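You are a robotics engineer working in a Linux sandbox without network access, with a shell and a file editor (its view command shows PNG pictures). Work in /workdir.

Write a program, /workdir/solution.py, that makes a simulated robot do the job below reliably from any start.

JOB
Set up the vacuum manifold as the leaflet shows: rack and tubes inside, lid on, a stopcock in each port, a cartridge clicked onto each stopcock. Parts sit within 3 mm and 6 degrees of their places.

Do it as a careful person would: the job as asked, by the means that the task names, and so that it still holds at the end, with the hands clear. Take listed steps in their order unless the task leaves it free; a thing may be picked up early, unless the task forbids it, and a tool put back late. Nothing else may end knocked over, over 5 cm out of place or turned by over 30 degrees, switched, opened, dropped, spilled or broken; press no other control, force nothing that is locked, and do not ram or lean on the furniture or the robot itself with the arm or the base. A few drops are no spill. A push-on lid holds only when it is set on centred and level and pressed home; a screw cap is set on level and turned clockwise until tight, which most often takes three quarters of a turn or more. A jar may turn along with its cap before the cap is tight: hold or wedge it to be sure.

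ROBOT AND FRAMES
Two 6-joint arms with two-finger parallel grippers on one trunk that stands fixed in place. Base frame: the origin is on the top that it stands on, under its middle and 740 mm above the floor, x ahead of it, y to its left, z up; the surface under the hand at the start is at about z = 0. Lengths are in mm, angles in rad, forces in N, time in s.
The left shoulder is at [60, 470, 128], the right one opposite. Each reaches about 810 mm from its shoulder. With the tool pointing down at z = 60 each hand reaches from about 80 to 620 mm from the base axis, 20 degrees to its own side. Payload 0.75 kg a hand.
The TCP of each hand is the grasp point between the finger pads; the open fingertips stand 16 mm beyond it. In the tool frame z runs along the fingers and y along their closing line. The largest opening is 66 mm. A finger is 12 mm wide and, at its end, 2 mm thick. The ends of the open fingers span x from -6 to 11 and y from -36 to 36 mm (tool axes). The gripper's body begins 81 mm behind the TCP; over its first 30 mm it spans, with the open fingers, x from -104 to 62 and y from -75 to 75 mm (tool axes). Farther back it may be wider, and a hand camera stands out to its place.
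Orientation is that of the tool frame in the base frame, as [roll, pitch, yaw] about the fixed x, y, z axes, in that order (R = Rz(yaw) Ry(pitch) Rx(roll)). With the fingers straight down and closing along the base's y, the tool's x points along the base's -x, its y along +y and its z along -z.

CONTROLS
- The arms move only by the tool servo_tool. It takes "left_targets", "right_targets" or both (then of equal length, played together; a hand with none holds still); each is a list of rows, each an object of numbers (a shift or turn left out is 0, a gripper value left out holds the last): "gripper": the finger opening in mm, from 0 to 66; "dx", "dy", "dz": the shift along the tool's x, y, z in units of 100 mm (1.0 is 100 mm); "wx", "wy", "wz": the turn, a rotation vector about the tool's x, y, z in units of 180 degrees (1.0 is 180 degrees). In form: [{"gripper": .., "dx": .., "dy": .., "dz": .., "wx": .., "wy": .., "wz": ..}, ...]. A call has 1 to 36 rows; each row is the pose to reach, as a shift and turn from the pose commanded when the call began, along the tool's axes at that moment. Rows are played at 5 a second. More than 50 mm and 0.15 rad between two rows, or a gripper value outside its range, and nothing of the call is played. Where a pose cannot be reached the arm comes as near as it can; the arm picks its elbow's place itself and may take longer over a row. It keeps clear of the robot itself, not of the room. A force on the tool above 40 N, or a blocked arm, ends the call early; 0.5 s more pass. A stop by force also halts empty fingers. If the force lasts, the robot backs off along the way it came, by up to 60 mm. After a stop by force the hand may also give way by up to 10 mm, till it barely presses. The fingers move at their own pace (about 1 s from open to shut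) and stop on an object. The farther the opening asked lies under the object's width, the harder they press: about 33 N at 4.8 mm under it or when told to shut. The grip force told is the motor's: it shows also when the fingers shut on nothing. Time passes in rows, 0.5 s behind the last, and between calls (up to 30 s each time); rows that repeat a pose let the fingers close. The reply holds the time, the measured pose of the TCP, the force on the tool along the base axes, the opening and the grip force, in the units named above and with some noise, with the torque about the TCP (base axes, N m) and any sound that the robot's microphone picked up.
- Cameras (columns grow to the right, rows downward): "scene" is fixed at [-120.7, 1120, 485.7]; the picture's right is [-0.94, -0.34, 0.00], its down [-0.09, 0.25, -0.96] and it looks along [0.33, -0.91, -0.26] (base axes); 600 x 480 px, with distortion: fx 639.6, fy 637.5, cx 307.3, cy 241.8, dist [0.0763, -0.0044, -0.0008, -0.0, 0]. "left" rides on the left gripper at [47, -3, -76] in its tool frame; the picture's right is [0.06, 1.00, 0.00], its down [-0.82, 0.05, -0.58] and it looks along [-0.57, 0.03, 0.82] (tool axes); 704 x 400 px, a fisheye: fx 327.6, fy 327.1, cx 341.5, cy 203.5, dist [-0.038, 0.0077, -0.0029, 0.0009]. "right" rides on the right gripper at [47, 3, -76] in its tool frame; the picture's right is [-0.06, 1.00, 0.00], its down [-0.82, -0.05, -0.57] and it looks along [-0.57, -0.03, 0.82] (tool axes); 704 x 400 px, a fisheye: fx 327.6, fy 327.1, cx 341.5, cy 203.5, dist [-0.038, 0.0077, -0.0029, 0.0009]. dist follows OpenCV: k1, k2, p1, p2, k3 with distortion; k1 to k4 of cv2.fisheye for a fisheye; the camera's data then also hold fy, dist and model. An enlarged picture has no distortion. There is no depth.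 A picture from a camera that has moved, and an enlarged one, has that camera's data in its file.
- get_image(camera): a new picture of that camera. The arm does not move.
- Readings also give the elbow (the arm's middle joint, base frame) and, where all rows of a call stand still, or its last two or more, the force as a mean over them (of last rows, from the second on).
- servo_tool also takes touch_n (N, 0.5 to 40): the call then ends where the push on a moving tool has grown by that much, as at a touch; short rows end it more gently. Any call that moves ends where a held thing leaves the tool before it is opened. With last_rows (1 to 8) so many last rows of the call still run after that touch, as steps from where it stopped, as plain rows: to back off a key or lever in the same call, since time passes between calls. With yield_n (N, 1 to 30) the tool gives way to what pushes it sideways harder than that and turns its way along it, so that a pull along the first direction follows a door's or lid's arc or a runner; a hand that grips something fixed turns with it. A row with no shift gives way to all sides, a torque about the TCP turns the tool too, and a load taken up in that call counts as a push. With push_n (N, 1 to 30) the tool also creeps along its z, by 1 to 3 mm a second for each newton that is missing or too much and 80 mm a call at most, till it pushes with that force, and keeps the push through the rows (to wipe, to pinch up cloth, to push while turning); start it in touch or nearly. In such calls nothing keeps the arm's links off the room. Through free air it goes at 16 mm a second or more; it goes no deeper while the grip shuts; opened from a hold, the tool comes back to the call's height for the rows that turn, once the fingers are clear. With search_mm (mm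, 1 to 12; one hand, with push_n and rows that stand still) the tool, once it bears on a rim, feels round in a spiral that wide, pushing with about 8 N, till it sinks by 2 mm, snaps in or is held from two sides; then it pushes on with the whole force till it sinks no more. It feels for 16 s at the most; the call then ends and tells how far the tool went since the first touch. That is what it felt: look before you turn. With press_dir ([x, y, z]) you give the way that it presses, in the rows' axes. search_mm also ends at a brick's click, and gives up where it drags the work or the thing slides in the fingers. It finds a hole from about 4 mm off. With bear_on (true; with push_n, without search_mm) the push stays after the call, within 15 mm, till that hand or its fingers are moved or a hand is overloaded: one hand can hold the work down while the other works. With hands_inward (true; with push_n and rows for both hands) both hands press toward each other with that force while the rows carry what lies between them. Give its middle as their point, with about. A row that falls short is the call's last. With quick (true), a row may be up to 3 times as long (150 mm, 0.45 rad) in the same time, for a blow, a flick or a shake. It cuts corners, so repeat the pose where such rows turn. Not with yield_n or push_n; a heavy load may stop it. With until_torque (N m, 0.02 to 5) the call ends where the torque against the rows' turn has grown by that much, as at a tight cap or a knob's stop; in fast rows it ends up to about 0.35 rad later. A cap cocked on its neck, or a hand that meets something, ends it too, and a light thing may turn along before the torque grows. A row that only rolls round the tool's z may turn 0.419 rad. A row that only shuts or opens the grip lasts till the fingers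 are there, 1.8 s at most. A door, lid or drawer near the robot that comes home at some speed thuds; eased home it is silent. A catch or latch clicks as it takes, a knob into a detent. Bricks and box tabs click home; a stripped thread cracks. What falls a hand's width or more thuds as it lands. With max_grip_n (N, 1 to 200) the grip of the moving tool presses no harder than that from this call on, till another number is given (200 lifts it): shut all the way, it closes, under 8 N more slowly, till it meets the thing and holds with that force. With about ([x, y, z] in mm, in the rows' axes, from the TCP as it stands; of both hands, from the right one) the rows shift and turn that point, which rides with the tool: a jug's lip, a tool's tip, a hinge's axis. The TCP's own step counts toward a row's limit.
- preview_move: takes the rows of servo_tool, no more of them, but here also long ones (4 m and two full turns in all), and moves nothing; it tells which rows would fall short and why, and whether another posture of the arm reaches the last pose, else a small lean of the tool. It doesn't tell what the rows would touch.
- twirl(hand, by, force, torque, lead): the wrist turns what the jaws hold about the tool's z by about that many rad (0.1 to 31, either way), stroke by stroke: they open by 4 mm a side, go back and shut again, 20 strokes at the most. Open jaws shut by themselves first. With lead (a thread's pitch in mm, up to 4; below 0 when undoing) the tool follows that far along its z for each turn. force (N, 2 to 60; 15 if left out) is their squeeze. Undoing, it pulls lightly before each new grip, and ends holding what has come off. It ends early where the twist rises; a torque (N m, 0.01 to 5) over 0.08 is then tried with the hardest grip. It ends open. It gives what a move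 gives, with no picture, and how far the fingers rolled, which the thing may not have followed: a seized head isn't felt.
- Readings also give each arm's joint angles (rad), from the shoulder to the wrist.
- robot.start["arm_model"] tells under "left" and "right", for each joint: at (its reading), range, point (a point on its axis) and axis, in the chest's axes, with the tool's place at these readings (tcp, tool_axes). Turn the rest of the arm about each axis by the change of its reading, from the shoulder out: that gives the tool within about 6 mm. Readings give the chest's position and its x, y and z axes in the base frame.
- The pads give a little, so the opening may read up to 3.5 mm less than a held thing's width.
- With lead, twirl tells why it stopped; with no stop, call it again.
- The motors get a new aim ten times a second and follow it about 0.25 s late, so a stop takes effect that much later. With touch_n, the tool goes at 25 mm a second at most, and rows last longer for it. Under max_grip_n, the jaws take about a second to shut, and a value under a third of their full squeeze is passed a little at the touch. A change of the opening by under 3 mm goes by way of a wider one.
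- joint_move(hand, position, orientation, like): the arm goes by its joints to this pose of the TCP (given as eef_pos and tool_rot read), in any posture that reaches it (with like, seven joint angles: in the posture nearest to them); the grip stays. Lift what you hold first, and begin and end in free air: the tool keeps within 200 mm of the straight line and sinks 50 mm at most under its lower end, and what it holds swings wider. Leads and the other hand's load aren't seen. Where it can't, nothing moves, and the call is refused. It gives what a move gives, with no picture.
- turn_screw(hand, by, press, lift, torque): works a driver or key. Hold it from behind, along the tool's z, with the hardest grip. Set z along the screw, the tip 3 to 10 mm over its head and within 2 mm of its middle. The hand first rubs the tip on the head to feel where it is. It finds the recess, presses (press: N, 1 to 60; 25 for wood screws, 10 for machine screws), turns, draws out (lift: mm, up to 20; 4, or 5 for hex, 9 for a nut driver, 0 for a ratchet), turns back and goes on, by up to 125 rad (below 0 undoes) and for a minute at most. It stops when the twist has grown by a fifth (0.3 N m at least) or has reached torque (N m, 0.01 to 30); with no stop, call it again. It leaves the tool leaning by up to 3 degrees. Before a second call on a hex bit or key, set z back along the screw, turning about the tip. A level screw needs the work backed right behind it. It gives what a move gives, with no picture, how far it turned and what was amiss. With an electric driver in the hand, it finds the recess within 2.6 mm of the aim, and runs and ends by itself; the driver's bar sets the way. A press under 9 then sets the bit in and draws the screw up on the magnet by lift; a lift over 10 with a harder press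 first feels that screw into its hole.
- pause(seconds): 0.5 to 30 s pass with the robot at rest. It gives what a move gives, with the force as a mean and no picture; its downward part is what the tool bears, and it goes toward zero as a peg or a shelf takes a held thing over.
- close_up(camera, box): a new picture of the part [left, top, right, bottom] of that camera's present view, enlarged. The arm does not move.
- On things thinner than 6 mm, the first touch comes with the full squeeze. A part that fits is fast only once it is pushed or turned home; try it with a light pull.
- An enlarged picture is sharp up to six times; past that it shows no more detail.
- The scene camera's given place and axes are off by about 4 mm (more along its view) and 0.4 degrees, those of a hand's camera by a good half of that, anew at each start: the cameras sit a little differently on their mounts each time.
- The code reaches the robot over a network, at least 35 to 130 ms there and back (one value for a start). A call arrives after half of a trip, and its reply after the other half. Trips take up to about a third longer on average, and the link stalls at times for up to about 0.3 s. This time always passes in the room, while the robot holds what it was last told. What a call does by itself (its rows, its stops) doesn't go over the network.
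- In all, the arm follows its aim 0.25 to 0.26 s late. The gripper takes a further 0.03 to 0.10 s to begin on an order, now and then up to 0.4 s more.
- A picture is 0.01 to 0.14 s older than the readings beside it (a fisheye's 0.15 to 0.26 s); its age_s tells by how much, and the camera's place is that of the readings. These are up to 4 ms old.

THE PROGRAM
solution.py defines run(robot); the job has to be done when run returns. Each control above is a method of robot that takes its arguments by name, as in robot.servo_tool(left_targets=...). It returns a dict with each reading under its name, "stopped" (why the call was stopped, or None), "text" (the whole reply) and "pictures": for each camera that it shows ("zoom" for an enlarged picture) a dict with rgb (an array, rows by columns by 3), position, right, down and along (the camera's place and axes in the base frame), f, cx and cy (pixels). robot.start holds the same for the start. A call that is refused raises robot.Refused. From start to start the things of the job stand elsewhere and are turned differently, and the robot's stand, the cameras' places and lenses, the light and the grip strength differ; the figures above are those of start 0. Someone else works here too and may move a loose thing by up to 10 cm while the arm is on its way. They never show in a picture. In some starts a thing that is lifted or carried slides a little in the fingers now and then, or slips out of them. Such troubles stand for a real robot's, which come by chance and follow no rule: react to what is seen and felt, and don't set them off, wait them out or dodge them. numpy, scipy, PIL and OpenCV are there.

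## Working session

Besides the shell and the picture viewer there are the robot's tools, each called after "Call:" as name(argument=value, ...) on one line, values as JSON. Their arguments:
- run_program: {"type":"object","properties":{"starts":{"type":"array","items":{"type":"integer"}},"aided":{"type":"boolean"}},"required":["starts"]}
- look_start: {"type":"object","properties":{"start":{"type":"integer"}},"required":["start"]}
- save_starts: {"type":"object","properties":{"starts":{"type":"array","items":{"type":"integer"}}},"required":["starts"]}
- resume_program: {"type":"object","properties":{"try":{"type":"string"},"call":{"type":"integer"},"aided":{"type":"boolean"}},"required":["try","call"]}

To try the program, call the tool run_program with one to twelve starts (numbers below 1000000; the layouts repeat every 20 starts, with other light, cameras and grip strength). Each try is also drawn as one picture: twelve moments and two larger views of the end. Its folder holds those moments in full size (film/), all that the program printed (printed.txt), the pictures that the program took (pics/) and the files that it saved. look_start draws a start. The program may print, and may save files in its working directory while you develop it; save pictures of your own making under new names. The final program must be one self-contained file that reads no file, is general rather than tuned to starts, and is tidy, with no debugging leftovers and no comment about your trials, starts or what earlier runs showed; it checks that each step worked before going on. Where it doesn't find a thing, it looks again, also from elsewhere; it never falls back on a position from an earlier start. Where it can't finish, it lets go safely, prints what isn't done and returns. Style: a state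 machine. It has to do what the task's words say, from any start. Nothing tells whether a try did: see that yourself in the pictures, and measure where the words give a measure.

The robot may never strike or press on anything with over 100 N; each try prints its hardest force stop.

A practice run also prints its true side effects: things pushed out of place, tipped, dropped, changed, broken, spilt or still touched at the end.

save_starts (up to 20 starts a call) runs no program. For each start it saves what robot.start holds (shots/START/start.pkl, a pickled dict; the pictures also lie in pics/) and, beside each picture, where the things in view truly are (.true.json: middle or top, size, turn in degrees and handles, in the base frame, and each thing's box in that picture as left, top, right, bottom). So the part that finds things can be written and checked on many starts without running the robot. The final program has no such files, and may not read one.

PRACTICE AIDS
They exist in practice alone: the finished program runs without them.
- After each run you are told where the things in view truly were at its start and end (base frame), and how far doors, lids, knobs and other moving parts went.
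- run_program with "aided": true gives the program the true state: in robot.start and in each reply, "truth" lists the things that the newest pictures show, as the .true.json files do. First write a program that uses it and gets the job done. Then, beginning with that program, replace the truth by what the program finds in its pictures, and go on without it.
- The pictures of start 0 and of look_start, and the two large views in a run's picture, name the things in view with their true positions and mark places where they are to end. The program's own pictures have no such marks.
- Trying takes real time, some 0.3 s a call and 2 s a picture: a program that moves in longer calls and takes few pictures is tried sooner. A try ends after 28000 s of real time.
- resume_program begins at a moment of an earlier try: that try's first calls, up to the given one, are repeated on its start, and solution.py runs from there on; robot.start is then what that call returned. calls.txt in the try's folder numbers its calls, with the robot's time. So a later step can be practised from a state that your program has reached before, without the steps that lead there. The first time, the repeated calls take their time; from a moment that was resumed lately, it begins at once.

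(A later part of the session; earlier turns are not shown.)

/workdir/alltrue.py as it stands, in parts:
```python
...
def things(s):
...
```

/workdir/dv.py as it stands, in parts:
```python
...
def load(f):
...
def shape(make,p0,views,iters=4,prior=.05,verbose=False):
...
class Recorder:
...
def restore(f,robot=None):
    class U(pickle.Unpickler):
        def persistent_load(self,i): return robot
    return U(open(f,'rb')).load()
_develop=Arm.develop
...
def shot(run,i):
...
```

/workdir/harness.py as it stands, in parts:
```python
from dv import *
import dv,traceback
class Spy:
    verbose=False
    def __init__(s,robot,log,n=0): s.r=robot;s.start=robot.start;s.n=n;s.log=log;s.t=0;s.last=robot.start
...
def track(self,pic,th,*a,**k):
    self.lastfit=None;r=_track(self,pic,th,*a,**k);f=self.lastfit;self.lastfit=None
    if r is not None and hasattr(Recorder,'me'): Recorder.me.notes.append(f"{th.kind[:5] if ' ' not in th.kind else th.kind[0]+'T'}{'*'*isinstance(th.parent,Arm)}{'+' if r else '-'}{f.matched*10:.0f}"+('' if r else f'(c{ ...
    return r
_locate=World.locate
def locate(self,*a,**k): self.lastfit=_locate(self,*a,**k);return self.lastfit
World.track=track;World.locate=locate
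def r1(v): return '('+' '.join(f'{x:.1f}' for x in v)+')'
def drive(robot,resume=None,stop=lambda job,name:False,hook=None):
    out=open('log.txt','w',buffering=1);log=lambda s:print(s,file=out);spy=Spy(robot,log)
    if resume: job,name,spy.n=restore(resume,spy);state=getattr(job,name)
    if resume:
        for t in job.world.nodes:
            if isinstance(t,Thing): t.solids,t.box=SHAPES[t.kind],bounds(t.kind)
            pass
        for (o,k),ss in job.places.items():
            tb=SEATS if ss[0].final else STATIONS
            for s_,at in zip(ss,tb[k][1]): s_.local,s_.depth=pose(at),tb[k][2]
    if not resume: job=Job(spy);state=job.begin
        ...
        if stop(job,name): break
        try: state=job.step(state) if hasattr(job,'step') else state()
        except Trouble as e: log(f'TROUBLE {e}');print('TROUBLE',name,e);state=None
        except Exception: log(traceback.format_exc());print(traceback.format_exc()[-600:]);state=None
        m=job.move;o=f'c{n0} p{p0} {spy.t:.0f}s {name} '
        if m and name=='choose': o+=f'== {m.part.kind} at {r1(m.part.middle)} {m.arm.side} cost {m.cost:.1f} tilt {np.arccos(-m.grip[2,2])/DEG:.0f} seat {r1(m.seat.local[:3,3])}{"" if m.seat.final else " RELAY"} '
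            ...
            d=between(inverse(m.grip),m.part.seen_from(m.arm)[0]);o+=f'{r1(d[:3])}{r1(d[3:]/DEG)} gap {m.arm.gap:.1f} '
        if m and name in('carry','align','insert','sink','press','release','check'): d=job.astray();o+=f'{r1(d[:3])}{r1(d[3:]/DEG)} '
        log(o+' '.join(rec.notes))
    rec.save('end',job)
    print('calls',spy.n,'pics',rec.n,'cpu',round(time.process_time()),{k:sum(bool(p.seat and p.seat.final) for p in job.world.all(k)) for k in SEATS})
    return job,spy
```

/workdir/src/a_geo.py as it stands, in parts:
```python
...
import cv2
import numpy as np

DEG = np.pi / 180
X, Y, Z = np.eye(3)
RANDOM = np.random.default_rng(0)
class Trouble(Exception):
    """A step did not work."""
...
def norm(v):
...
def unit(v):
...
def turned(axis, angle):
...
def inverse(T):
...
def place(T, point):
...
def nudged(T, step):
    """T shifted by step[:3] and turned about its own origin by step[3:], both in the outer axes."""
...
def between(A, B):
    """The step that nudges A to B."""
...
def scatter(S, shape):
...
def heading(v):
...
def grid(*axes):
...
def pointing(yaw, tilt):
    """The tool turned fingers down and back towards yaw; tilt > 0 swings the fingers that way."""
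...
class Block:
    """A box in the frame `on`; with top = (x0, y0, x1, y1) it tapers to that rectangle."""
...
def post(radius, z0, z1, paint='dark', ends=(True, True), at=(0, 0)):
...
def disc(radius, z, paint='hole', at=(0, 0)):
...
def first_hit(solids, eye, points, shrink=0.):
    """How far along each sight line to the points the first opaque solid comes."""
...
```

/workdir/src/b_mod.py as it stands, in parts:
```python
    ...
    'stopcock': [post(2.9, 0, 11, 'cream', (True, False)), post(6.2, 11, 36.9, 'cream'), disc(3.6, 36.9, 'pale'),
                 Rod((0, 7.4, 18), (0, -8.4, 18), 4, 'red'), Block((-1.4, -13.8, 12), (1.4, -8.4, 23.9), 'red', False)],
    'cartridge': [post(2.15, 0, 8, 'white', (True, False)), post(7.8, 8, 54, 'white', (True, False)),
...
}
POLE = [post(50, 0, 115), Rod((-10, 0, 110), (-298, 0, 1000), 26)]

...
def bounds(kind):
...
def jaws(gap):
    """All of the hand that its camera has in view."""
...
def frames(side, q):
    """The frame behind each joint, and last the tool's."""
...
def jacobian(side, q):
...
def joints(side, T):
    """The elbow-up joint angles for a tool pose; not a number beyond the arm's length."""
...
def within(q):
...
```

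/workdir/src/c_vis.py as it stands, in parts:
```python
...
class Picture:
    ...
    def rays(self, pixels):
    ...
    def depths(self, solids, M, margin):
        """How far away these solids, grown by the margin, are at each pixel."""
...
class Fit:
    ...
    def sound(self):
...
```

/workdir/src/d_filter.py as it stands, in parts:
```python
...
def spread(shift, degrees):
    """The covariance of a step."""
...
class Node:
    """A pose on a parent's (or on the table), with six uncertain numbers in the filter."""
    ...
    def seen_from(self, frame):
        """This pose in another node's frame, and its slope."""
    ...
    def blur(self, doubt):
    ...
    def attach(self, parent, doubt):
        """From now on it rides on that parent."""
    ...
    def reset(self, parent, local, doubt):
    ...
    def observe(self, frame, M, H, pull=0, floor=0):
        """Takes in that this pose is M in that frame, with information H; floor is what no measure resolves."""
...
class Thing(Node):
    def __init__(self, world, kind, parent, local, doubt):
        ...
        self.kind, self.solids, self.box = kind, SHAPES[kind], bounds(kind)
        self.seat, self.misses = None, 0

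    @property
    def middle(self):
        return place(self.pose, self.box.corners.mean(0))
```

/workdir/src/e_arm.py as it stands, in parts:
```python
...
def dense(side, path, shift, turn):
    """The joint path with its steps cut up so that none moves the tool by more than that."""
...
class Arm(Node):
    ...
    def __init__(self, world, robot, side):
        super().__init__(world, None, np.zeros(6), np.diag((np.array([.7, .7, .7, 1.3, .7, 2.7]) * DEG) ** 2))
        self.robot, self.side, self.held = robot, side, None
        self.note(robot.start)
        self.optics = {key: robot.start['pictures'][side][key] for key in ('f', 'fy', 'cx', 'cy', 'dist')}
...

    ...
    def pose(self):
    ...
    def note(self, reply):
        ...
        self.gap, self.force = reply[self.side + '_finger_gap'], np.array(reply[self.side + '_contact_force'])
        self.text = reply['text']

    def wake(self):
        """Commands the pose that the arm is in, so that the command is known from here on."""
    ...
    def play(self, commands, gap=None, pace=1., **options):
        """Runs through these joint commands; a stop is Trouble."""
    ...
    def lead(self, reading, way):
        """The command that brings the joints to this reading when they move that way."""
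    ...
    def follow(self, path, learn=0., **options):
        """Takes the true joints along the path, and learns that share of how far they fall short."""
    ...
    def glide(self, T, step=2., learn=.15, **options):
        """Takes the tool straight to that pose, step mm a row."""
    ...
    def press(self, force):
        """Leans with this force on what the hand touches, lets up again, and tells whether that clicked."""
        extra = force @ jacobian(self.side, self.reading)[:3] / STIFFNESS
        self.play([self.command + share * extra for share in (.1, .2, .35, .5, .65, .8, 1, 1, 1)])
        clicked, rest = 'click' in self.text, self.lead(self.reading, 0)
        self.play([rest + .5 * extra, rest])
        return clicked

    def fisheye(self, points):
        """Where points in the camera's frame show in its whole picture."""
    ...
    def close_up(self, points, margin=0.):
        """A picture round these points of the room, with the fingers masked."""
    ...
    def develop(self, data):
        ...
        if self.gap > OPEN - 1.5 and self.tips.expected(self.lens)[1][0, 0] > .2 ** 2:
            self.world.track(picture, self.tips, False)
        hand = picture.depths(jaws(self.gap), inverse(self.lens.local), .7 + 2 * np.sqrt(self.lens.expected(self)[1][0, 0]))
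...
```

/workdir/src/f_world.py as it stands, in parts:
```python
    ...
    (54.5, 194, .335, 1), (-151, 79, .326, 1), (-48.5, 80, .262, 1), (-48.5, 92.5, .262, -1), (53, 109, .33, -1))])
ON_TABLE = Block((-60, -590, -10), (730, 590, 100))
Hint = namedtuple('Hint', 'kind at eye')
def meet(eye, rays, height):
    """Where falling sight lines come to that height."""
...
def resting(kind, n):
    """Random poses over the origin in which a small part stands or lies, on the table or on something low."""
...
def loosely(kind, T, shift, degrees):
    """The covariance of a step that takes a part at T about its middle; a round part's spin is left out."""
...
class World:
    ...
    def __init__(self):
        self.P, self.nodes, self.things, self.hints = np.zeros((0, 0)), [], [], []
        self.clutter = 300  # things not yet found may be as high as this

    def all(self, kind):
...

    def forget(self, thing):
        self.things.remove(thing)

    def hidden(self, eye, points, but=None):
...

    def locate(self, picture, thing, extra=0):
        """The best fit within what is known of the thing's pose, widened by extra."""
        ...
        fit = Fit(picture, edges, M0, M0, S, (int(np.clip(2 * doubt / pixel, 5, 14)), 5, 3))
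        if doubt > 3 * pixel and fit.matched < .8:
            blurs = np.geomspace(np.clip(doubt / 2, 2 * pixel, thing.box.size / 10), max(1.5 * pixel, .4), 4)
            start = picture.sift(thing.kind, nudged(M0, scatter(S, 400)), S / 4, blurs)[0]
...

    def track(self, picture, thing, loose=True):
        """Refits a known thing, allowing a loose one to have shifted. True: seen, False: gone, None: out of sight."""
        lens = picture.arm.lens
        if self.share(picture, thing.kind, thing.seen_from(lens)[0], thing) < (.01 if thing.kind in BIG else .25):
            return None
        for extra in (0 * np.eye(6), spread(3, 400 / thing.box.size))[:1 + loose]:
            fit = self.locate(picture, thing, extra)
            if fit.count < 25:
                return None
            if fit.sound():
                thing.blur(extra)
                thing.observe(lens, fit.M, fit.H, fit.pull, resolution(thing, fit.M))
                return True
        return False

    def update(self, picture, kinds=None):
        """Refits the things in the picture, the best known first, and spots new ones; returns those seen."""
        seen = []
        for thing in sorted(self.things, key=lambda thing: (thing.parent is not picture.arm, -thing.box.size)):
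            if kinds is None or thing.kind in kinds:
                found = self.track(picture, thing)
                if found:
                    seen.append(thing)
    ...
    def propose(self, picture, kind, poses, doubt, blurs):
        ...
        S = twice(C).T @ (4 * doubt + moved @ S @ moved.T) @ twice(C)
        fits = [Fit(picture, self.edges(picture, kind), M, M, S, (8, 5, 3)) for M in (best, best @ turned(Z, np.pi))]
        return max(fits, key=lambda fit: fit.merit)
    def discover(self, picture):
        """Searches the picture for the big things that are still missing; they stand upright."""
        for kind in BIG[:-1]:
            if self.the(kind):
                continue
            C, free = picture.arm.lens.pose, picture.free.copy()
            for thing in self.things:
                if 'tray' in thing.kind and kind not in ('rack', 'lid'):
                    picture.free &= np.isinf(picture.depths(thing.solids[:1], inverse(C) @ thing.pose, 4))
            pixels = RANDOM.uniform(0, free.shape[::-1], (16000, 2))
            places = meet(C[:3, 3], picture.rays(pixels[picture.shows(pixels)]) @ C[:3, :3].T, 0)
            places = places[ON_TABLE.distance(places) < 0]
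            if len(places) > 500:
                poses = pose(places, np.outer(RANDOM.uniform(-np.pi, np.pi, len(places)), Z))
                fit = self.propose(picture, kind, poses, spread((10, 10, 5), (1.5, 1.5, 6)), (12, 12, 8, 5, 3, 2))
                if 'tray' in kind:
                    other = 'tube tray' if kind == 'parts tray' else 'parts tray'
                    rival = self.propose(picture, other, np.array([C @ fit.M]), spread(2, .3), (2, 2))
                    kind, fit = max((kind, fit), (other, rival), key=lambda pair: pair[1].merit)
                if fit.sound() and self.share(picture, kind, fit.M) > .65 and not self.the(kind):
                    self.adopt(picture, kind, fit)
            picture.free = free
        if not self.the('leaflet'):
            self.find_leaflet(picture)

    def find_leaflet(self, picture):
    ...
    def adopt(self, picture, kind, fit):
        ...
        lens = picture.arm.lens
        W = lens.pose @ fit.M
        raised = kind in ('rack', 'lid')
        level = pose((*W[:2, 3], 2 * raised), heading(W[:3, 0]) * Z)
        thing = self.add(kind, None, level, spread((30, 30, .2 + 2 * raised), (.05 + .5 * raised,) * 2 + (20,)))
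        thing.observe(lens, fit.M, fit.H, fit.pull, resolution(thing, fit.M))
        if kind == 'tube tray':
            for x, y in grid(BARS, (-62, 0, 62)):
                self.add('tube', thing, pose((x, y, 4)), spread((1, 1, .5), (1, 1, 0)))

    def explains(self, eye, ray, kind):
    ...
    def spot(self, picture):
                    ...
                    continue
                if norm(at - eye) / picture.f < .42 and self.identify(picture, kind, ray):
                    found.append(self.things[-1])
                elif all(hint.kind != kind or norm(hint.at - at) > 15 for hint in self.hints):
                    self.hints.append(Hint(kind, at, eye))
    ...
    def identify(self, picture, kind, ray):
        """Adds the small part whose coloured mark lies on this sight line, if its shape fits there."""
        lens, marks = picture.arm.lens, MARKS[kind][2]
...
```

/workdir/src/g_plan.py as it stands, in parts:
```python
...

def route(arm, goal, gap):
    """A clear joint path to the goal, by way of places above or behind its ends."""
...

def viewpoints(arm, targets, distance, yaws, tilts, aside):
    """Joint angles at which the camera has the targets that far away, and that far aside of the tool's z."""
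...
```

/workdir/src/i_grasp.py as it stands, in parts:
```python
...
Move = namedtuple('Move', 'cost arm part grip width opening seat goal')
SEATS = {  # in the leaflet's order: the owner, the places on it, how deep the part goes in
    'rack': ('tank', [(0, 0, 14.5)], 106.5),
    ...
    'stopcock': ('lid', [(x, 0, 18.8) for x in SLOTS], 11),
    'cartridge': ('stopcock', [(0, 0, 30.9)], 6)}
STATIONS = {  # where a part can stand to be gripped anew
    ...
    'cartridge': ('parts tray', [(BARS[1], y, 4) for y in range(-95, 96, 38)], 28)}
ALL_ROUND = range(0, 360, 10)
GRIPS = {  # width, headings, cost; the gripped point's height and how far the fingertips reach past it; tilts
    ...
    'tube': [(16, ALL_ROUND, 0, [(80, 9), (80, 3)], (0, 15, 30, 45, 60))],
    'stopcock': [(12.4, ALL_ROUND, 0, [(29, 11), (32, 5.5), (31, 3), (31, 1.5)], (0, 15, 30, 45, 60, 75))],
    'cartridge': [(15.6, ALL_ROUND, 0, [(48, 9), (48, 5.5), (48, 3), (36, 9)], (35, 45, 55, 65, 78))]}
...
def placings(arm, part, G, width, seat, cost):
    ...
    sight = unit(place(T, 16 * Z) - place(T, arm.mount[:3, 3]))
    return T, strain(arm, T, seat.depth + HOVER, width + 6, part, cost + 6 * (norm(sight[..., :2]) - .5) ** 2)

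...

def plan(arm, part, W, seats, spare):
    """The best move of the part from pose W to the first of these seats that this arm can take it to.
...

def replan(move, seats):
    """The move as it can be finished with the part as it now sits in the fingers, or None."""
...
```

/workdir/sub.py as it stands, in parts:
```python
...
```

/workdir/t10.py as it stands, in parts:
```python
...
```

View /workdir/v/a.png

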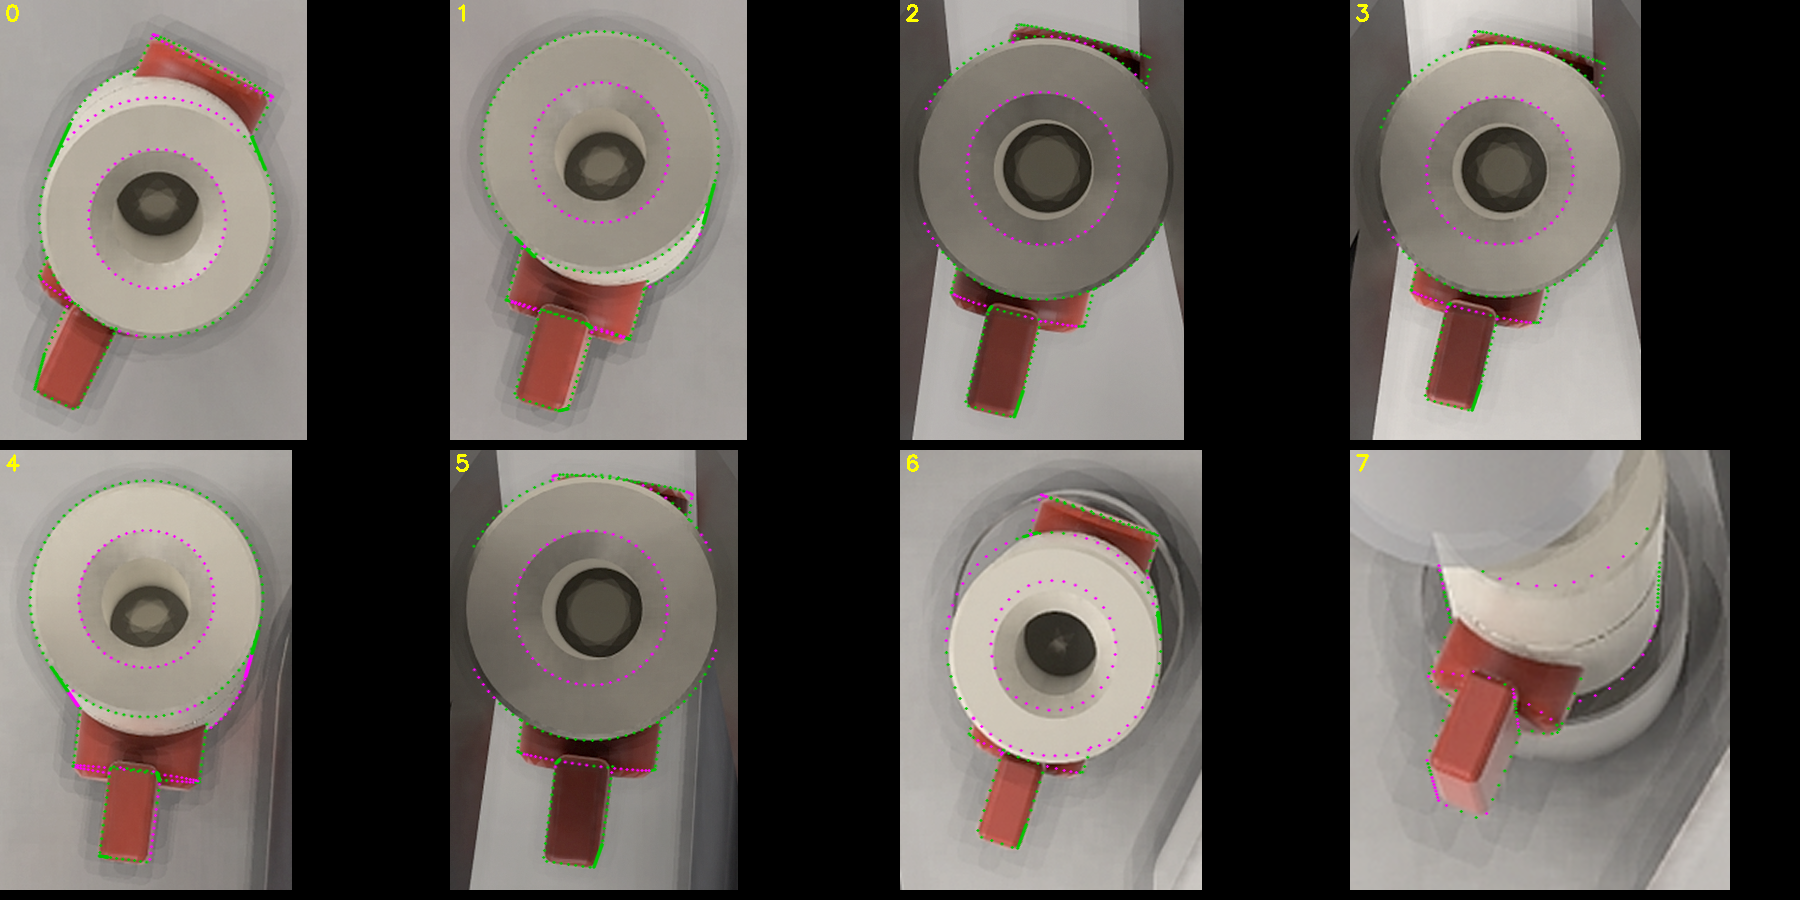

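```bash
cd /workdir && cat t9.py; python - <<'E'
from sub import sub
sub('a',"'cream': (0, .1, .25)","'cream': (.05, .06, .17)")
sub('b',"post(6.2, 11, 36.9, 'cream'), disc(3.6, 36.9, 'pale'),","post(6.2, 11, 36.9, 'cream'),")
sub('c',"""        for reach in reaches:
            points""","""        fineness = max(1, .13 * picture.f / M[2, 3])
        for reach in (int(reach * fineness) for reach in reaches):
            points""","tolerance = max(1.1, .2 * picture.f / self.M[2, 3])","tolerance = max(1.1, .25 * picture.f / self.M[2, 3])")
sub('e',".7 + 2 * np.sqrt",".3 + 2 * np.sqrt")
E
cat > t13.py <<'E'
from harness import *
vs=[]
for run,ii in (('029_start80',(0,1,3,4,6,13,17,18,24,25,27)),('022_start80',range(7,21)),('020_start80',range(6,17)),('019_start61',range(5,20)),('019_start63',range(5,20))):
  for i in ii:
    try: job,a,p,pic=shot(run,i)
    except Exception as e: continue
    w=job.world
    for t in w.nodes:
        if isinstance(t,Thing): t.solids,t.box=SHAPES[t.kind],bounds(t.kind)
    for t in w.update(pic,('stopcock',)):
        M=t.seen_from(a.lens)[0]
        if t.kind=='stopcock' and w.share(pic,t.kind,M,t)>.8 and pic.f/M[2,3]>3.5: vs.append(dict(pic=pic,M=M,S=spread(3,5)))
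print(len(vs))
def mk(rp,zb,r,zt,y0,y1,zc,rb,hx,hy,h0,h1): return [post(rp, 0, zb, 'cream', (True, False)), post(r, zb, zt, 'cream'),Rod((0, y0, zc), (0, y1, zc), rb, 'red'), Block((-hx, hy, h0), (hx, y1, h1), 'red', False)]
p0=[2.9,11,6.2,36.9,7.4,-8.4,18,4,1.4,-13.8,12,23.9]
print(*shape(mk,p0,vs,4,prior=3),sep='\n');print(np.round([v['fit'].matched for v in vs],2))
E
python t13.py
```

```text
from t8 import *
from harness import *
def views(kind,runs,dmax=330,minshare=.5):
    V=[]
    for run in runs:
        for i in range(len(glob.glob(f'runs/{run}/pics/*zoom.png'))):
            root,a=restore(f'runs/{run}/st/p{i:03d}.pkl');w=a.world;th=w.the(kind)
            if not th: continue
            p=load(sorted(glob.glob(f'runs/{run}/pics/*zoom.png'))[i]);pic=a.develop(p);M=th.seen_from(a.lens)[0]
            if M[2,3]<30 or norm(M[:3,3])>dmax or w.share(pic,kind,M,th)<minshare: continue
            S=th.expected(a.lens)[1]+spread(2,.5);V.append(dict(pic=pic,M=M,M0=M,S=S,rgb=p['rgb'],id=(run,i)))
    return V
if __name__=='__main__':
    V=views('lid',['020_start80']+[f'019_start{s}' for s in (61,62,63,68,70,75)],420);print([(v['id'][0][-2:],v['id'][1],int(norm(v['M'][:3,3]))) for v in V])
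    def mk(kx=8,ky=16.3,kz=40,pr=8,pz=29.6,fr=4.5,z0=8.5,z1=17,lx=112,ly=46):
        return [slab(101, 35, 0, z0, 'white', False), slab(lx, ly, z0, z1, 'white'), slab(kx, ky, z1, kz, 'white'),
            *(post(pr, z1, pz, 'metal', (False,True),at=(x, 0)) for x in SLOTS), *(disc(fr, pz, 'pale', (x, 0)) for x in SLOTS)]
    p,sd=shape(mk,mk.__defaults__,V,7);print(dict(zip(mk.__code__.co_varnames,p.round(2).tolist())),sd,np.array([v['fit'].matched for v in V]));show(V[:12],mk,p,6)
30
[  2.99  11.01   6.2   36.7    7.44  -8.52  17.84   3.96   1.43 -13.87  11.89  23.61]
[0.09 0.2  0.02 0.22 0.04 0.04 0.19 0.02 0.01 0.05 0.22 0.22]
[0.86 0.9  0.92 0.91 0.91 0.92 0.9  0.84 0.83 0.91 0.87 0.87 0.87 0.89 0.87 0.9  0.87 0.9  0.92 0.91 0.88 0.89 0.9  0.9  0.94 0.94 0.91 0.9  0.89 0.88]
```

```bash
cd /workdir && python - <<'E'
from sub import sub
sub('b',"Rod((0, 7.4, 18), (0, -8.4, 18), 4, 'red'), Block((-1.4, -13.8, 12), (1.4, -8.4, 23.9), 'red', False)","Rod((0, 7.5, 18), (0, -8.6, 18), 4, 'red'), Block((-1.4, -13.9, 12), (1.4, -8.6, 23.9), 'red', False)")
sub('dv.py','''    return U(open(f,'rb')).load()''','''    out=U(open(f,'rb')).load()
    for t in (out[0] if isinstance(out,tuple) else out).world.nodes:
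        if isinstance(t,Thing): t.solids,t.box=SHAPES[t.kind],bounds(t.kind)
    return out''')
E
python t10.py | head -17
cat > t14.py <<'E'
from harness import *
# regression of spot(): parts identified offline against those that the run held after that picture
import collections
for run in sys.argv[1:]:
    n=len(glob.glob(f'runs/{run}/st/p*.pkl'));end=restore(f'runs/{run}/st/end.pkl').world;o=[];t0=time.time()
    for i in range(n):
        job,a,p,pic=shot(run,i);w=job.world
        if pic.f<500: continue
        nxt=restore(f'runs/{run}/st/p{i+1:03d}.pkl')[0].world if i+1<n else end
        old=len(nxt.things)-len(w.things);b=len(w.things);w.update(pic);bad=0
        for t in w.things[b:]:
            u=min(end.all(t.kind),key=lambda u:norm(u.middle-t.middle));d=between(u.pose,t.pose)
            if norm(u.middle-t.middle)>6 or u.pose[:3,2]@t.pose[:3,2]<.98 or (t.kind=='stopcock' and norm(d[3:])>.2): bad+=1
        o.append(f'{old}/{len(w.things)-b}'+'!'*bad)
    print(run,*o,round((time.time()-t0)/n,1))
E
(python t14.py 019_start61 019_start62 019_start63 & python t14.py 019_start68 019_start70 019_start75; wait)
```

```text
029 2 ['stopc*+8'] (-2.5 -0.9 1.3) (2.0 1.0 -7.9) 0.56
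029 3 ['stopc*-4(c0.0l0.0s0)'] (0.0 0.0 0.0) (0.0 0.0 0.0) 0.4
029 4 ['stopc*+8'] (-2.6 -1.2 1.4) (2.4 1.0 -7.7) 0.43
029 5 ['stopc*+6'] (1.4 -1.4 1.0) (2.4 13.4 -9.0) 0.43
029 9 ['cartr*+9'] (0.2 -0.1 -0.4) (0.0 -0.1 -0.4) 0.13
029 10 ['cartr*+8'] (0.7 0.3 0.8) (-0.1 0.0 0.4) 0.34
029 11 ['cartr*+8'] (0.0 0.0 -0.0) (0.0 0.0 0.0) 0.26
029 23 ['cartr*+9'] (-0.7 -2.0 0.2) (0.5 -0.5 0.1) 0.26
029 24 ['cartr*+6'] (-0.0 -0.1 0.0) (0.0 -0.0 -0.0) 0.25
029 25 ['cartr*+6'] (-0.0 -0.0 -0.0) (0.0 -0.0 -0.0) 0.25
022 9 ['stopc*+9'] (-0.3 -0.2 -0.4) (1.5 0.3 -2.3) 0.12
022 10 ['stopc*+9'] (-0.1 -0.1 0.1) (0.2 -0.0 0.0) 0.11
022 11 ['stopc*+9'] (-0.1 -0.0 0.1) (0.0 -0.0 0.0) 0.12
022 15 ['stopc*+9'] (-0.4 0.3 0.4) (-0.7 -0.3 0.4) 0.12
022 16 ['stopc*+9'] (-0.2 -0.0 0.3) (-0.1 0.0 0.2) 0.12
022 17 ['stopc*+9'] (-0.1 0.0 0.2) (-0.0 0.0 0.1) 0.12
031 0 ['stopc*+7'] (-0.5 -0.8 -0.3) (0.7 1.3 -2.1) 0.25
019_start68 1/1! 1/1! 2/1 0/1! 2/2 0/1! 0/1! 1/1 1.3
019_start70 1/1 1/1! 0/0 1/1 2/2!! 1/1! 0/1! 0/1! 1/2! 0/1! 0/0 1.2
019_start75 0/0 3/2! 2/2!! 1/1 2/2! 2/2! 1/1 1/1! 1.1
019_start61 1/1 0/0 1/1 1/0 0/0 0/0 1/2! 2/2! 1/1 1/0 1/2! 1/1! 1/1! 1/1! 1.1
019_start62 1/2! 0/0 1/1 1/1 1/2!! 1/1! 0/0 1/1 0/1 1/1 1/0 0/1! 0/1 0/1 0/1! 1/1! 0/1! 0/1! 0/0 1/1 0/1! 1.2
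019_start63 0/1! 2/2 1/1 1/1! 1/1 3/3! 0/1! 0/0 0/0 0/0 0/0 0.7
```

```bash
cd /workdir && cp -r src src_bak1 && python - <<'E'
from sub import sub
sub('a','''import numpy as np
''','''import numpy as np
from scipy.optimize import linear_sum_assignment
from scipy.sparse.csgraph import dijkstra
''')
sub('d','''        self.seat, self.misses = None, 0
''','''        self.seat, self.misses, self.clicked = None, 0, False
''','''        return place(self.pose, self.box.corners.mean(0))''','''        return place(self.pose, self.box.corners.mean(0))

    @property
    def corners(self):
        return carry(self.pose, self.box.corners)

    def distance(self, points):
        return self.box.distance(carry(inverse(self.pose), points))''')
sub('e','''        self.robot, self.side, self.held = robot, side, None
''','''        self.robot, self.side, self.held, self.clicked = robot, side, None, False
''','''        self.text = reply['text']
''','''        self.clicked |= 'snap' in reply['text'] or 'click' in reply['text']
''','''        """Leans with this force on what the hand touches, lets up again, and tells whether that clicked."""
        extra = force @ jacobian(self.side, self.reading)[:3] / STIFFNESS
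        self.play([self.command + share * extra for share in (.1, .2, .35, .5, .65, .8, 1, 1, 1)])
        clicked, rest = 'click' in self.text, self.lead(self.reading, 0)
        self.play([rest + .5 * extra, rest])
        return clicked
''','''        """Presses down with this force on what the hand touches."""
        extra = -force * jacobian(self.side, self.reading)[2] / STIFFNESS
        self.play([self.command + share * extra for share in (*np.linspace(0, 1, int(force / 2) + 2)[1:], 1, 1)])

    def ease(self):
        """Lets up, so that the hand stays where it is."""
        rest = self.lead(self.reading, 0)
        self.play([(self.command + rest) / 2, rest])
''')
# ---- world
sub('f','''ON_TABLE = ''','''COUNTS = {**dict.fromkeys(BIG, 1), 'tube': 6, 'stopcock': 6, 'cartridge': 6}
ON_TABLE = ''','''        self.clutter = 300  # things not yet found may be as high as this
''','''        self.table = Node(self, None, np.eye(4), spread(0, 0))
        self.clutter = 300  # things not yet found may be as high as this
        self.strayed = {}  # where a thing of that kind was when it went missing
''','''    def forget(self, thing):
        self.things.remove(thing)
''','''    def missing(self, kind):
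        return len(self.all(kind)) < COUNTS[kind] or (kind in BIG and kind in self.strayed)

    def lose(self, thing):
        """A small part is forgotten; a big one keeps what is on it, and stays in the way till it is found again."""
        self.strayed[thing.kind], thing.seat = thing.middle, None
        if thing.kind not in BIG:
            self.things.remove(thing)
        elif isinstance(thing.parent, Arm):
            thing.reset(None, pose(thing.pose[:3, 3] * (1, 1, 0), heading(thing.pose[:3, 0]) * Z), spread(30, 10))
''','''    def locate(self, picture, thing, extra=0):''','''    def locate(self, picture, thing, extra, searches):''','''        if doubt > 3 * pixel and fit.matched < .8:
            blurs''','''        for _ in range(searches):
            if doubt < 3 * pixel or fit.matched > .78:
                break
            blurs''','''    def track(self, picture, thing, loose=True):
        """Refits a known thing, allowing a loose one to have shifted. True: seen, False: gone, None: out of sight."""
''','''    def track(self, picture, thing, searches=1, loose=True):
        """Refits a known thing, allowing a loose one to have shifted. True: seen, False: gone, None: out of sight."""
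''','''        for extra in (0 * np.eye(6), spread(3, 400 / thing.box.size))[:1 + loose]:
            fit = self.locate(picture, thing, extra)
            if fit.count < 25:
                return None
            if fit.sound():
                thing.blur(extra)
                thing.observe(lens, fit.M, fit.H, fit.pull, resolution(thing, fit.M))
                return True
        return False

    def update(self, picture, kinds=None):
        """Refits the things in the picture, the best known first, and spots new ones; returns those seen."""
        seen = []
        for thing in sorted(self.things, key=lambda thing: (thing.parent is not picture.arm, -thing.box.size)):
            if kinds is None or thing.kind in kinds:
                found = self.track(picture, thing)
''','''        fit, shifted = self.locate(picture, thing, 0, min(searches, 2)), False
        if fit.count < 25:
            return None
        extra = loosely(thing.kind, thing.seen_from(lens)[0], 3, 400 / thing.box.size)
        if loose and not (fit.sound() and (searches == 1 or fit.matched > .72)):
            other = self.locate(picture, thing, extra, searches)
            shifted = other.sound() and other.matched > .62 and (other.merit > 1.15 * fit.merit or not fit.sound())
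        if shifted:
            fit = other
            thing.blur(loosely(thing.kind, thing.local, 3, 400 / thing.box.size))
        if fit.sound():
            thing.observe(lens, fit.M, fit.H, fit.pull, resolution(thing, fit.M))
        return bool(fit.sound())

    def update(self, picture, chief=(), reach=250, kinds=COUNTS):
        """Refits the chief things and the near ones, the best known first, and spots new ones; returns those seen."""
        seen, eye = [], picture.arm.lens.pose[None, :3, 3]
        shut = self.the('lid') and self.the('lid').seat
        for thing in sorted(self.things, key=lambda thing: (thing.parent is not picture.arm, -thing.box.size)):
            inside = shut and thing.kind in ('rack', 'tube')
            if thing in chief or (thing.kind in kinds and thing.distance(eye) < reach and not inside):
                found = self.track(picture, thing, 4 if thing in chief else 1)
''','''        """Searches the picture for the big things that are still missing; they stand upright."""
        for kind in BIG[:-1]:
            if self.the(kind):
                continue
            C, free = picture.arm.lens.pose, picture.free.copy()
            for thing in self.things:
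                if 'tray' in thing.kind and kind not in ('rack', 'lid'):
                    picture.free &= np.isinf(picture.depths(thing.solids[:1], inverse(C) @ thing.pose, 4))
            pixels = RANDOM.uniform(0, free.shape[::-1], (16000, 2))
            places = meet(C[:3, 3], picture.rays(pixels[picture.shows(pixels)]) @ C[:3, :3].T, 0)
            places = places[ON_TABLE.distance(places) < 0]
            if len(places) > 500:
                poses = pose(places, np.outer(RANDOM.uniform(-np.pi, np.pi, len(places)), Z))
                fit = self.propose(picture, kind, poses, spread((10, 10, 5), (1.5, 1.5, 6)), (12, 12, 8, 5, 3, 2))
                if 'tray' in kind:
                    other = 'tube tray' if kind == 'parts tray' else 'parts tray'
                    rival = self.propose(picture, other, np.array([C @ fit.M]), spread(2, .3), (2, 2))
                    kind, fit = max((kind, fit), (other, rival), key=lambda pair: pair[1].merit)
                if fit.sound() and self.share(picture, kind, fit.M) > .65 and not self.the(kind):
                    self.adopt(picture, kind, fit)
            picture.free = free
        if not self.the('leaflet'):
            self.find_leaflet(picture)
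''','''        """Searches the picture for the missing things that have no coloured mark."""
        back, free = inverse(picture.arm.lens.pose), picture.free
        for kind in filter(self.missing, (*BIG[:-1], 'tube')):
            for thing in self.things:
                if thing.kind in ('tube', 'cartridge', 'leaflet') if kind == 'tube' else 'tray' in thing.kind and kind not in ('rack', 'lid'):
                    picture.free = picture.free & np.isinf(picture.depths(thing.solids[:2], back @ thing.pose, 2))
            places = self.places(picture, kind)
            if len(places) > 500:
                (self.find_tube if kind == 'tube' else self.find_upright)(picture, kind, places)
            picture.free = free
        if self.missing('leaflet'):
            self.find_leaflet(picture)

    def places(self, picture, kind):
        """Random places on the table that the picture shows, most of them near where such a thing went missing."""
        C, pixels = picture.arm.lens.pose, RANDOM.uniform(0, picture.free.shape[::-1], (16000, 2))
        places = meet(C[:3, 3], picture.rays(pixels) @ C[:3, :3].T, 0)
        if kind in self.strayed:
            places[:10000] = RANDOM.normal(self.strayed[kind], 70, (10000, 3)) * (1, 1, 0)
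        return places[picture.shows(picture.pixels(carry(inverse(C), places))) & (ON_TABLE.distance(places) < 0)]

    def find_upright(self, picture, kind, places):
        poses = pose(places, np.outer(RANDOM.uniform(-np.pi, np.pi, len(places)), Z))
        fit = self.propose(picture, kind, poses, spread((10, 10, 5), (1.5, 1.5, 6)), (12, 12, 8, 5, 3, 2))
        if 'tray' in kind:
            other = 'tube tray' if kind == 'parts tray' else 'parts tray'
            rival = self.propose(picture, other, np.array([picture.arm.lens.pose @ fit.M]), spread(2, .3), (2, 2))
            kind, fit = max((kind, fit), (other, rival), key=lambda pair: pair[1].merit)
        if fit.sound() and self.share(picture, kind, fit.M, self.the(kind)) > .65 and self.missing(kind):
            self.adopt(picture, kind, fit)

    def find_tube(self, picture, kind, places):
        if kind not in self.strayed:
            return
        poses = resting(kind, len(places))
        poses[:, :2, 3] = places[:, :2] - 45 * poses[:, :2, 2]
        holes = [owner.pose @ pose(spots) for name, spots, _ in (SEATS[kind], STATIONS[kind]) for owner in self.all(name)]
        for poses, doubt, blurs in ((np.concatenate(holes), spread(1, 1), (2, 1.5, 1)), (poses, spread(5, 5), (5, 5, 3, 2, 1.3))):
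            fit = self.propose(picture, kind, poses, doubt, blurs)
            if fit.sound() and fit.matched > .7 and self.share(picture, kind, fit.M) > .3:
                return self.enter(picture, kind, fit)
''','''Fit(picture, self.edges(picture, kind), M, M, S, (8, 5, 3)) for M in (best, best @ turned(Z, np.pi))]''','''Fit(picture, self.edges(picture, kind, self.the(kind) if kind in BIG else None), M, M, S, (8, 5, 3))
                for M in (best, best @ (pose(90 * Z, np.pi * X) if kind == 'tube' else turned(Z, np.pi)))]''',
'''        thing = self.add(kind, None, level, spread((30, 30, .2 + 2 * raised), (.05 + .5 * raised,) * 2 + (20,)))
        thing.observe(lens, fit.M, fit.H, fit.pull, resolution(thing, fit.M))
        if kind == 'tube tray':
            for x, y in grid(BARS, (-62, 0, 62)):
                self.add('tube', thing, pose((x, y, 4)), spread((1, 1, .5), (1, 1, 0)))
''','''        thing = self.the(kind) or self.add(kind, None, level, 0)
        thing.reset(None, level, spread((30, 30, .2 + 2 * raised), (.05 + .5 * raised,) * 2 + (20,)))
        thing.observe(lens, fit.M, fit.H, fit.pull, resolution(thing, fit.M))
        self.strayed.pop(kind, None)
        for at in STATIONS['tube'][1] if kind == 'tube tray' else ():
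            self.add('tube', thing, pose(at), spread((1, 1, .5), (1, 1, 0)))
''','''        W = lens.pose @ fit.M
        if not fit.sound() or self.share(picture, kind, fit.M) < .6:
            return False
        for old in self.all(kind):
            if norm(old.middle - place(W, old.box.corners.mean(0))) < (25 if old.misses else 7):
                self.forget(old)
        thing = self.add(kind, None, W, loosely(kind, W, 30, 30))
        thing.observe(lens, fit.M, fit.H, fit.pull, resolution(thing, fit.M))
        return True''','''        return self.enter(picture, kind, fit) if fit.sound() and self.share(picture, kind, fit.M) > .6 else None

    def enter(self, picture, kind, fit):
        """Adds a small part, or takes the fit for a known one that is about there."""
        lens = picture.arm.lens
        W = lens.pose @ fit.M
        near = [old for old in self.all(kind) if norm(old.middle - place(W, old.box.corners.mean(0))) < (20 if old.misses else 7)]
        thing = near[0] if near else self.add(kind, None, W, 0)
        local = inverse(thing.parent.pose) @ W if thing.parent else W
        thing.reset(thing.parent, local, loosely(kind, local, 30, 30))
        thing.observe(lens, fit.M, fit.H, fit.pull, resolution(thing, fit.M))
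        thing.misses = 0
        return thing''','''                if norm(at - eye) / picture.f < .42 and self.identify(picture, kind, ray):
                    found.append(self.things[-1])
''','''                part = self.identify(picture, kind, ray) if norm(at - eye) / picture.f < .42 else None
                if part:
                    found.append(part)
''','''        """Adds the small part whose coloured''','''        """The small part whose coloured''')
sub('e','self.world.track(picture, self.tips, False)','self.world.track(picture, self.tips, loose=False)')
# ---- route
s=open('src/g_plan.py').read();a=s.index('def route(');b=s.index('def viewpoints(')
s=s[:a]+'''def route(arm, goal, care=1.):
    """A clear joint path to the goal, or None; near its ends it needs little more room than they have."""
    ends = np.array([arm.q, goal])
    T, rooms = frames(arm.side, ends)[6], clearance(arm, ends, arm.gap, load=arm.held)

    def roomy(q):
        away = norm(frames(arm.side, q)[6, :, None, :3, 3] - T[:, :3, 3])
        wanted = np.minimum((rooms - 1 / care + care * away[..., None] * (.08, .35)).min(1), (18 * care, arm.world.clutter * care))
        return (clearance(arm, q, arm.gap, load=arm.held) > wanted).all(1)

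    @lru_cache(None)
    def clear(i, j):
        return roomy(dense(arm.side, stops[[i, j]], 12, .1)).all()

    shifts = [pose(up * Z - back * end[:3, 2]) @ end for end in T for up, back in grid((0, 50, 120, 200), (0, 70, 150))[1:]]
    raised = [np.r_[q[0], lean, elbow, q[3:]] for q in ends for lean, elbow in ((-.3, 1.5), (-.1, .9), (q[1] - .4, q[2]))]
    stops = np.r_[joints(arm.side, np.array(shifts)), raised, RANDOM.normal(np.linspace(*ends, 20) - (0, .4, 0, 0, 0, 0), .3)]
    stops = stops[within(stops)]
    stops = np.r_[ends, stops[roomy(stops)]] if len(stops) else ends
    lengths = norm((stops[:, None] - stops) * (2, 2, 2, 1, 1, .5)) + .1
    for _ in range(120):
        before, way = dijkstra(lengths, indices=1, return_predecessors=True)[1], [0]
        while way[-1] not in (1, -9999):
            way.append(before[way[-1]])
        if way[-1] != 1:
            break
        legs = sorted(zip(way, way[1:]), key=min)
        blocked = next((leg for leg in legs if not clear(*sorted(leg))), None)
        if blocked is None:
            return stops[way[1:]]
        lengths[blocked] = lengths[blocked[::-1]] = np.inf
    return None


'''+s[b:]
open('src/g_plan.py','w').write(s)
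E
cat > src/h_eye.py <<'E'


# ---------------------------------------------------------------- going about and looking

class Hands:
    """Both arms, of which one works at a time."""

    def __init__(self, robot):
        self.world = World()
        self.arms = [Arm(self.world, robot, side) for side in SHOULDERS]
        self.examined = []
        self.cells = grid(np.arange(0, 730, 35), np.arange(-570, 500, 35), [15])
        self.unseen = np.exp(-((self.cells[:, 0] - 330) / 500) ** 2 - ((self.cells[:, 1] + 50) / 600) ** 2)

    def park(self, arm):
        q = joints(arm.side, pose((300, SHOULDERS[arm.side][1], 330)) @ pointing(0, 0))
        if norm(arm.q - q) > .1:
            self.go(arm, [q], False)

    def go(self, arm, goals, alone=True):
        """Takes the arm to the first of these joint angles that it finds a way to."""
        if alone:
            self.park(next(other for other in self.arms if other is not arm))
        for care, q in itertools.product((1, .6, .3), goals):
            path = route(arm, q, care) if np.isfinite(q).all() else None
            if path is not None:
                return arm.follow(path)
        raise Trouble(f'no clear way for the {arm.side} arm')

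    def sight(self, arm, q, points, near=560):
        """How well each point would show from these joint angles, from 0 to 1; it should be that near."""
        T = frames(arm.side, q)[6]
        C = T @ arm.lens.local
        seen = carry(inverse(C), points)
        shows = (np.abs(arm.fisheye(seen) - arm.extent / 2).max(1) < arm.extent[1] / 2 - 15) & (seen[:, 2] > 60)
        in_front = [(T, jaws(arm.gap), -4), (T @ arm.held.local, arm.held.solids, 0)] if arm.held else [(T, jaws(OPEN), -4)]
        for W, solids, shrink in in_front:
            shows &= first_hit(solids, place(inverse(W), C[:3, 3]), carry(inverse(W), points), shrink) > 1
        shows[shows] = ~self.world.hidden(C[:3, 3], points[shows], arm.held)
        return shows * np.clip(1.3 * unit(C[:3, 3] - points)[:, 2], 0, 1) * np.minimum(near / norm(seen), 1) ** 2

    def visit(self, targets, distance, worth):
        """Goes to the view of one of the targets that is worth most for the way to it."""
        options = []
        for arm in [arm for arm in self.arms if arm.held] or self.arms:
            q = viewpoints(arm, targets[RANDOM.integers(len(targets), size=500)], distance,
                           RANDOM.uniform(-np.pi, np.pi, 500), RANDOM.uniform(-55, 35, 500) * DEG, 22 * DEG)
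            options += [(worth(arm, q) / (8 + norm(q - arm.q)), arm, q) for q in q[:30] if norm(q - arm.q) > .3]
        if not options:
            raise Trouble('no view can be reached')
        options.sort(key=lambda option: -option[0])
        arm = options[0][1]
        self.go(arm, [q for _, other, q in options if other is arm][:3])
        if not arm.held and arm.gap < OPEN - 5:
            arm.grip(OPEN)
        return arm

    def view(self, points, distance):
        """A picture of the points from about that far."""
        arm = self.visit(points.mean(0)[None], distance, lambda arm, q: self.sight(arm, q, points, distance).sum())
        return arm.close_up(points, 45)

    def glance(self, arm, T, points):
        """Goes to a place near the tool pose T from which the points show past what the hand holds."""
        q = joints(arm.side, nudged(T, scatter(spread((50, 50, 20), 12), 200) + np.r_[35 * Z, 0 * Z]))
        q = q[within(q) & (norm(q - arm.q) > .3)]
        q = q[clearance(arm, q, arm.gap, load=arm.held)[:, 0] > 14][:40] if len(q) else q
        home = joints(arm.side, T)
        self.go(arm, sorted(q, key=lambda q: -self.sight(arm, q, points, 220).sum() / (2 + norm(q - home)))[:3])

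    def survey(self):
        """Looks from high up at what has been seen least."""
        targets = self.cells[RANDOM.choice(len(self.cells), 100, p=self.unseen / self.unseen.sum())]
        distance = 520 if self.world.clutter > 200 else RANDOM.uniform(330, 480)
        arm = self.visit(targets, distance, lambda arm, q: self.unseen @ self.sight(arm, q, self.cells))
        self.unseen *= 1 - .8 * self.sight(arm, arm.q, self.cells)
        self.scan(arm)

    def scan(self, arm):
        """Searches all that the camera has in view."""
        picture = arm.close_up([place(arm.lens.pose, Z)], 200)
        self.world.update(picture, (), 900, [kind for kind in BIG if not self.world.missing(kind)])
        self.world.discover(picture)

    def lose(self, thing):
        """The next surveys are to look first round where it was."""
        self.unseen += self.unseen.sum() / 3 * np.exp(-(norm(self.cells[:, :2] - thing.middle[:2]) / 110) ** 2)
        self.examined.clear()
        self.world.lose(thing)

    def examine(self, hint):
        """Goes near a hint and enlarges it, and the others that show well from there."""
        world = self.world
        self.examined.append(hint.at)
        points = np.array([hint.at] + [other.at for other in world.hints])
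        arm = self.visit(points[:1], 280, lambda arm, q: (lambda s: s[0] * (3 + s.sum()))(self.sight(arm, q, points, 300)))
        for other in [hint] + world.hints:
            if any(other is left for left in world.hints) and self.sight(arm, arm.q, other.at[None], 300)[0] > .45:
                world.update(arm.close_up([other.at], 75), (), 380)
E
python - <<'E'
from sub import sub
s=open('/workdir/src/i_grasp.py').read()
a=s.index('SEATS = {');b=s.index('ALL_ROUND');tables=s[a:b].replace("[(0, 0, 30.9)], 6)","[(0, 0, 28.7)], 8.2)");s=s[:a]+s[b:]
a=s.index('def plan(');
s=s[:a]+'''def plan(arm, part, W, seats, spare, whim):
    """The arm's best move of the part from pose W to each seat that it can take it to.

    The fingers open spare mm wider than the part; whim lets chance into the choice of the grip.
    """
    options = []
    for width, headings, extra, spots, tilts in GRIPS[part.kind]:
        G, cost = grips(part.kind, W, width, headings, spots, tilts)
        slant = np.abs((W @ G)[..., 2, 1]) * (W[2, 2] < .9)
        cost = np.where(slant < .4, cost + extra + 8 * slant + whim * RANDOM.random(cost.shape), np.inf)
        options.append((width, G, strain(arm, W @ G, lift_of(part), width + spare, part, cost)))
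    for seat in seats:
        moves = []
        for width, G, pick in options:
            free, usable = spins(part, seat), np.isfinite(pick)
            T, put = placings(arm, part, G, width, seat, np.where(usable | (free & usable.any(1)[:, None]), 0, np.inf))
            for _ in range(25):
                total = pick + (put.min(1, keepdims=True) if free else put)
                i, j = np.unravel_index(total.argmin(), total.shape)
                k, start = put[i].argmin() if free else j, W @ G[i, j]
                if not np.isfinite(total[i, j]):
                    break
                if not (passable(arm, start, -BACK * start[:3, 2], width + spare, part)
                        and passable(arm, start, lift_of(part) * Z, width, part)):
                    pick[i, j] = np.inf
                elif not insertable(arm, T[i, k], width, part, seat):
                    put[i, k] = np.inf
                else:
                    goal = seat.local @ G[i, k] @ inverse(G[i, j])
                    moves.append(Move(total[i, j], arm, part, G[i, j], width, width + spare, seat, goal))
                    break
        if moves:
            yield min(moves, key=lambda move: move.cost)


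'''+s[s.index('def replan('):]+'''

def home(part, seat):
    """The rightly seated pose on the seat's owner that is nearest to the part's; a clicked one rights its owner too."""
    spin = heading((inverse(seat.local) @ part.seen_from(seat.owner)[0])[:3, 0])
    spin = np.pi * round(spin / np.pi) if part.kind in BIG else spin * spins(part, seat)
    righted = inverse(seat.owner.local) @ seat.owner.seat.local if part.clicked else np.eye(4)
    return righted @ seat.local @ turned(Z, spin)


def misfit(part, seat):
    """How far the part is off its seat, as a share of the 3 mm and 6 degrees allowed."""
    middle = pose(part.box.corners.mean(0))
    step = between(home(part, seat) @ middle, part.seen_from(seat.owner)[0] @ middle)
    return max(norm(step[:3]) / 3, norm(step[3:]) / (6 * DEG))


class Planner:
    """Knows the seats, and chooses what goes where."""

    def __init__(self, world, arms):
        self.world, self.arms, self.places, self.shifted, self.whim = world, arms, {}, [], 0

    def seats(self, kind, table=SEATS):
        """All seats for that kind, or all its stations."""
        name, spots, depth = table.get(kind, (None, (), 0))
        owners = [owner for owner in self.world.all(name) if name not in SEATS or (owner.seat and owner.seat.final)]
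        return [seat for owner in owners for seat in self.places.setdefault(
            (owner, kind), [Seat(owner, pose(at), depth, table is SEATS) for at in spots])]

    def free(self, kind, table=SEATS):
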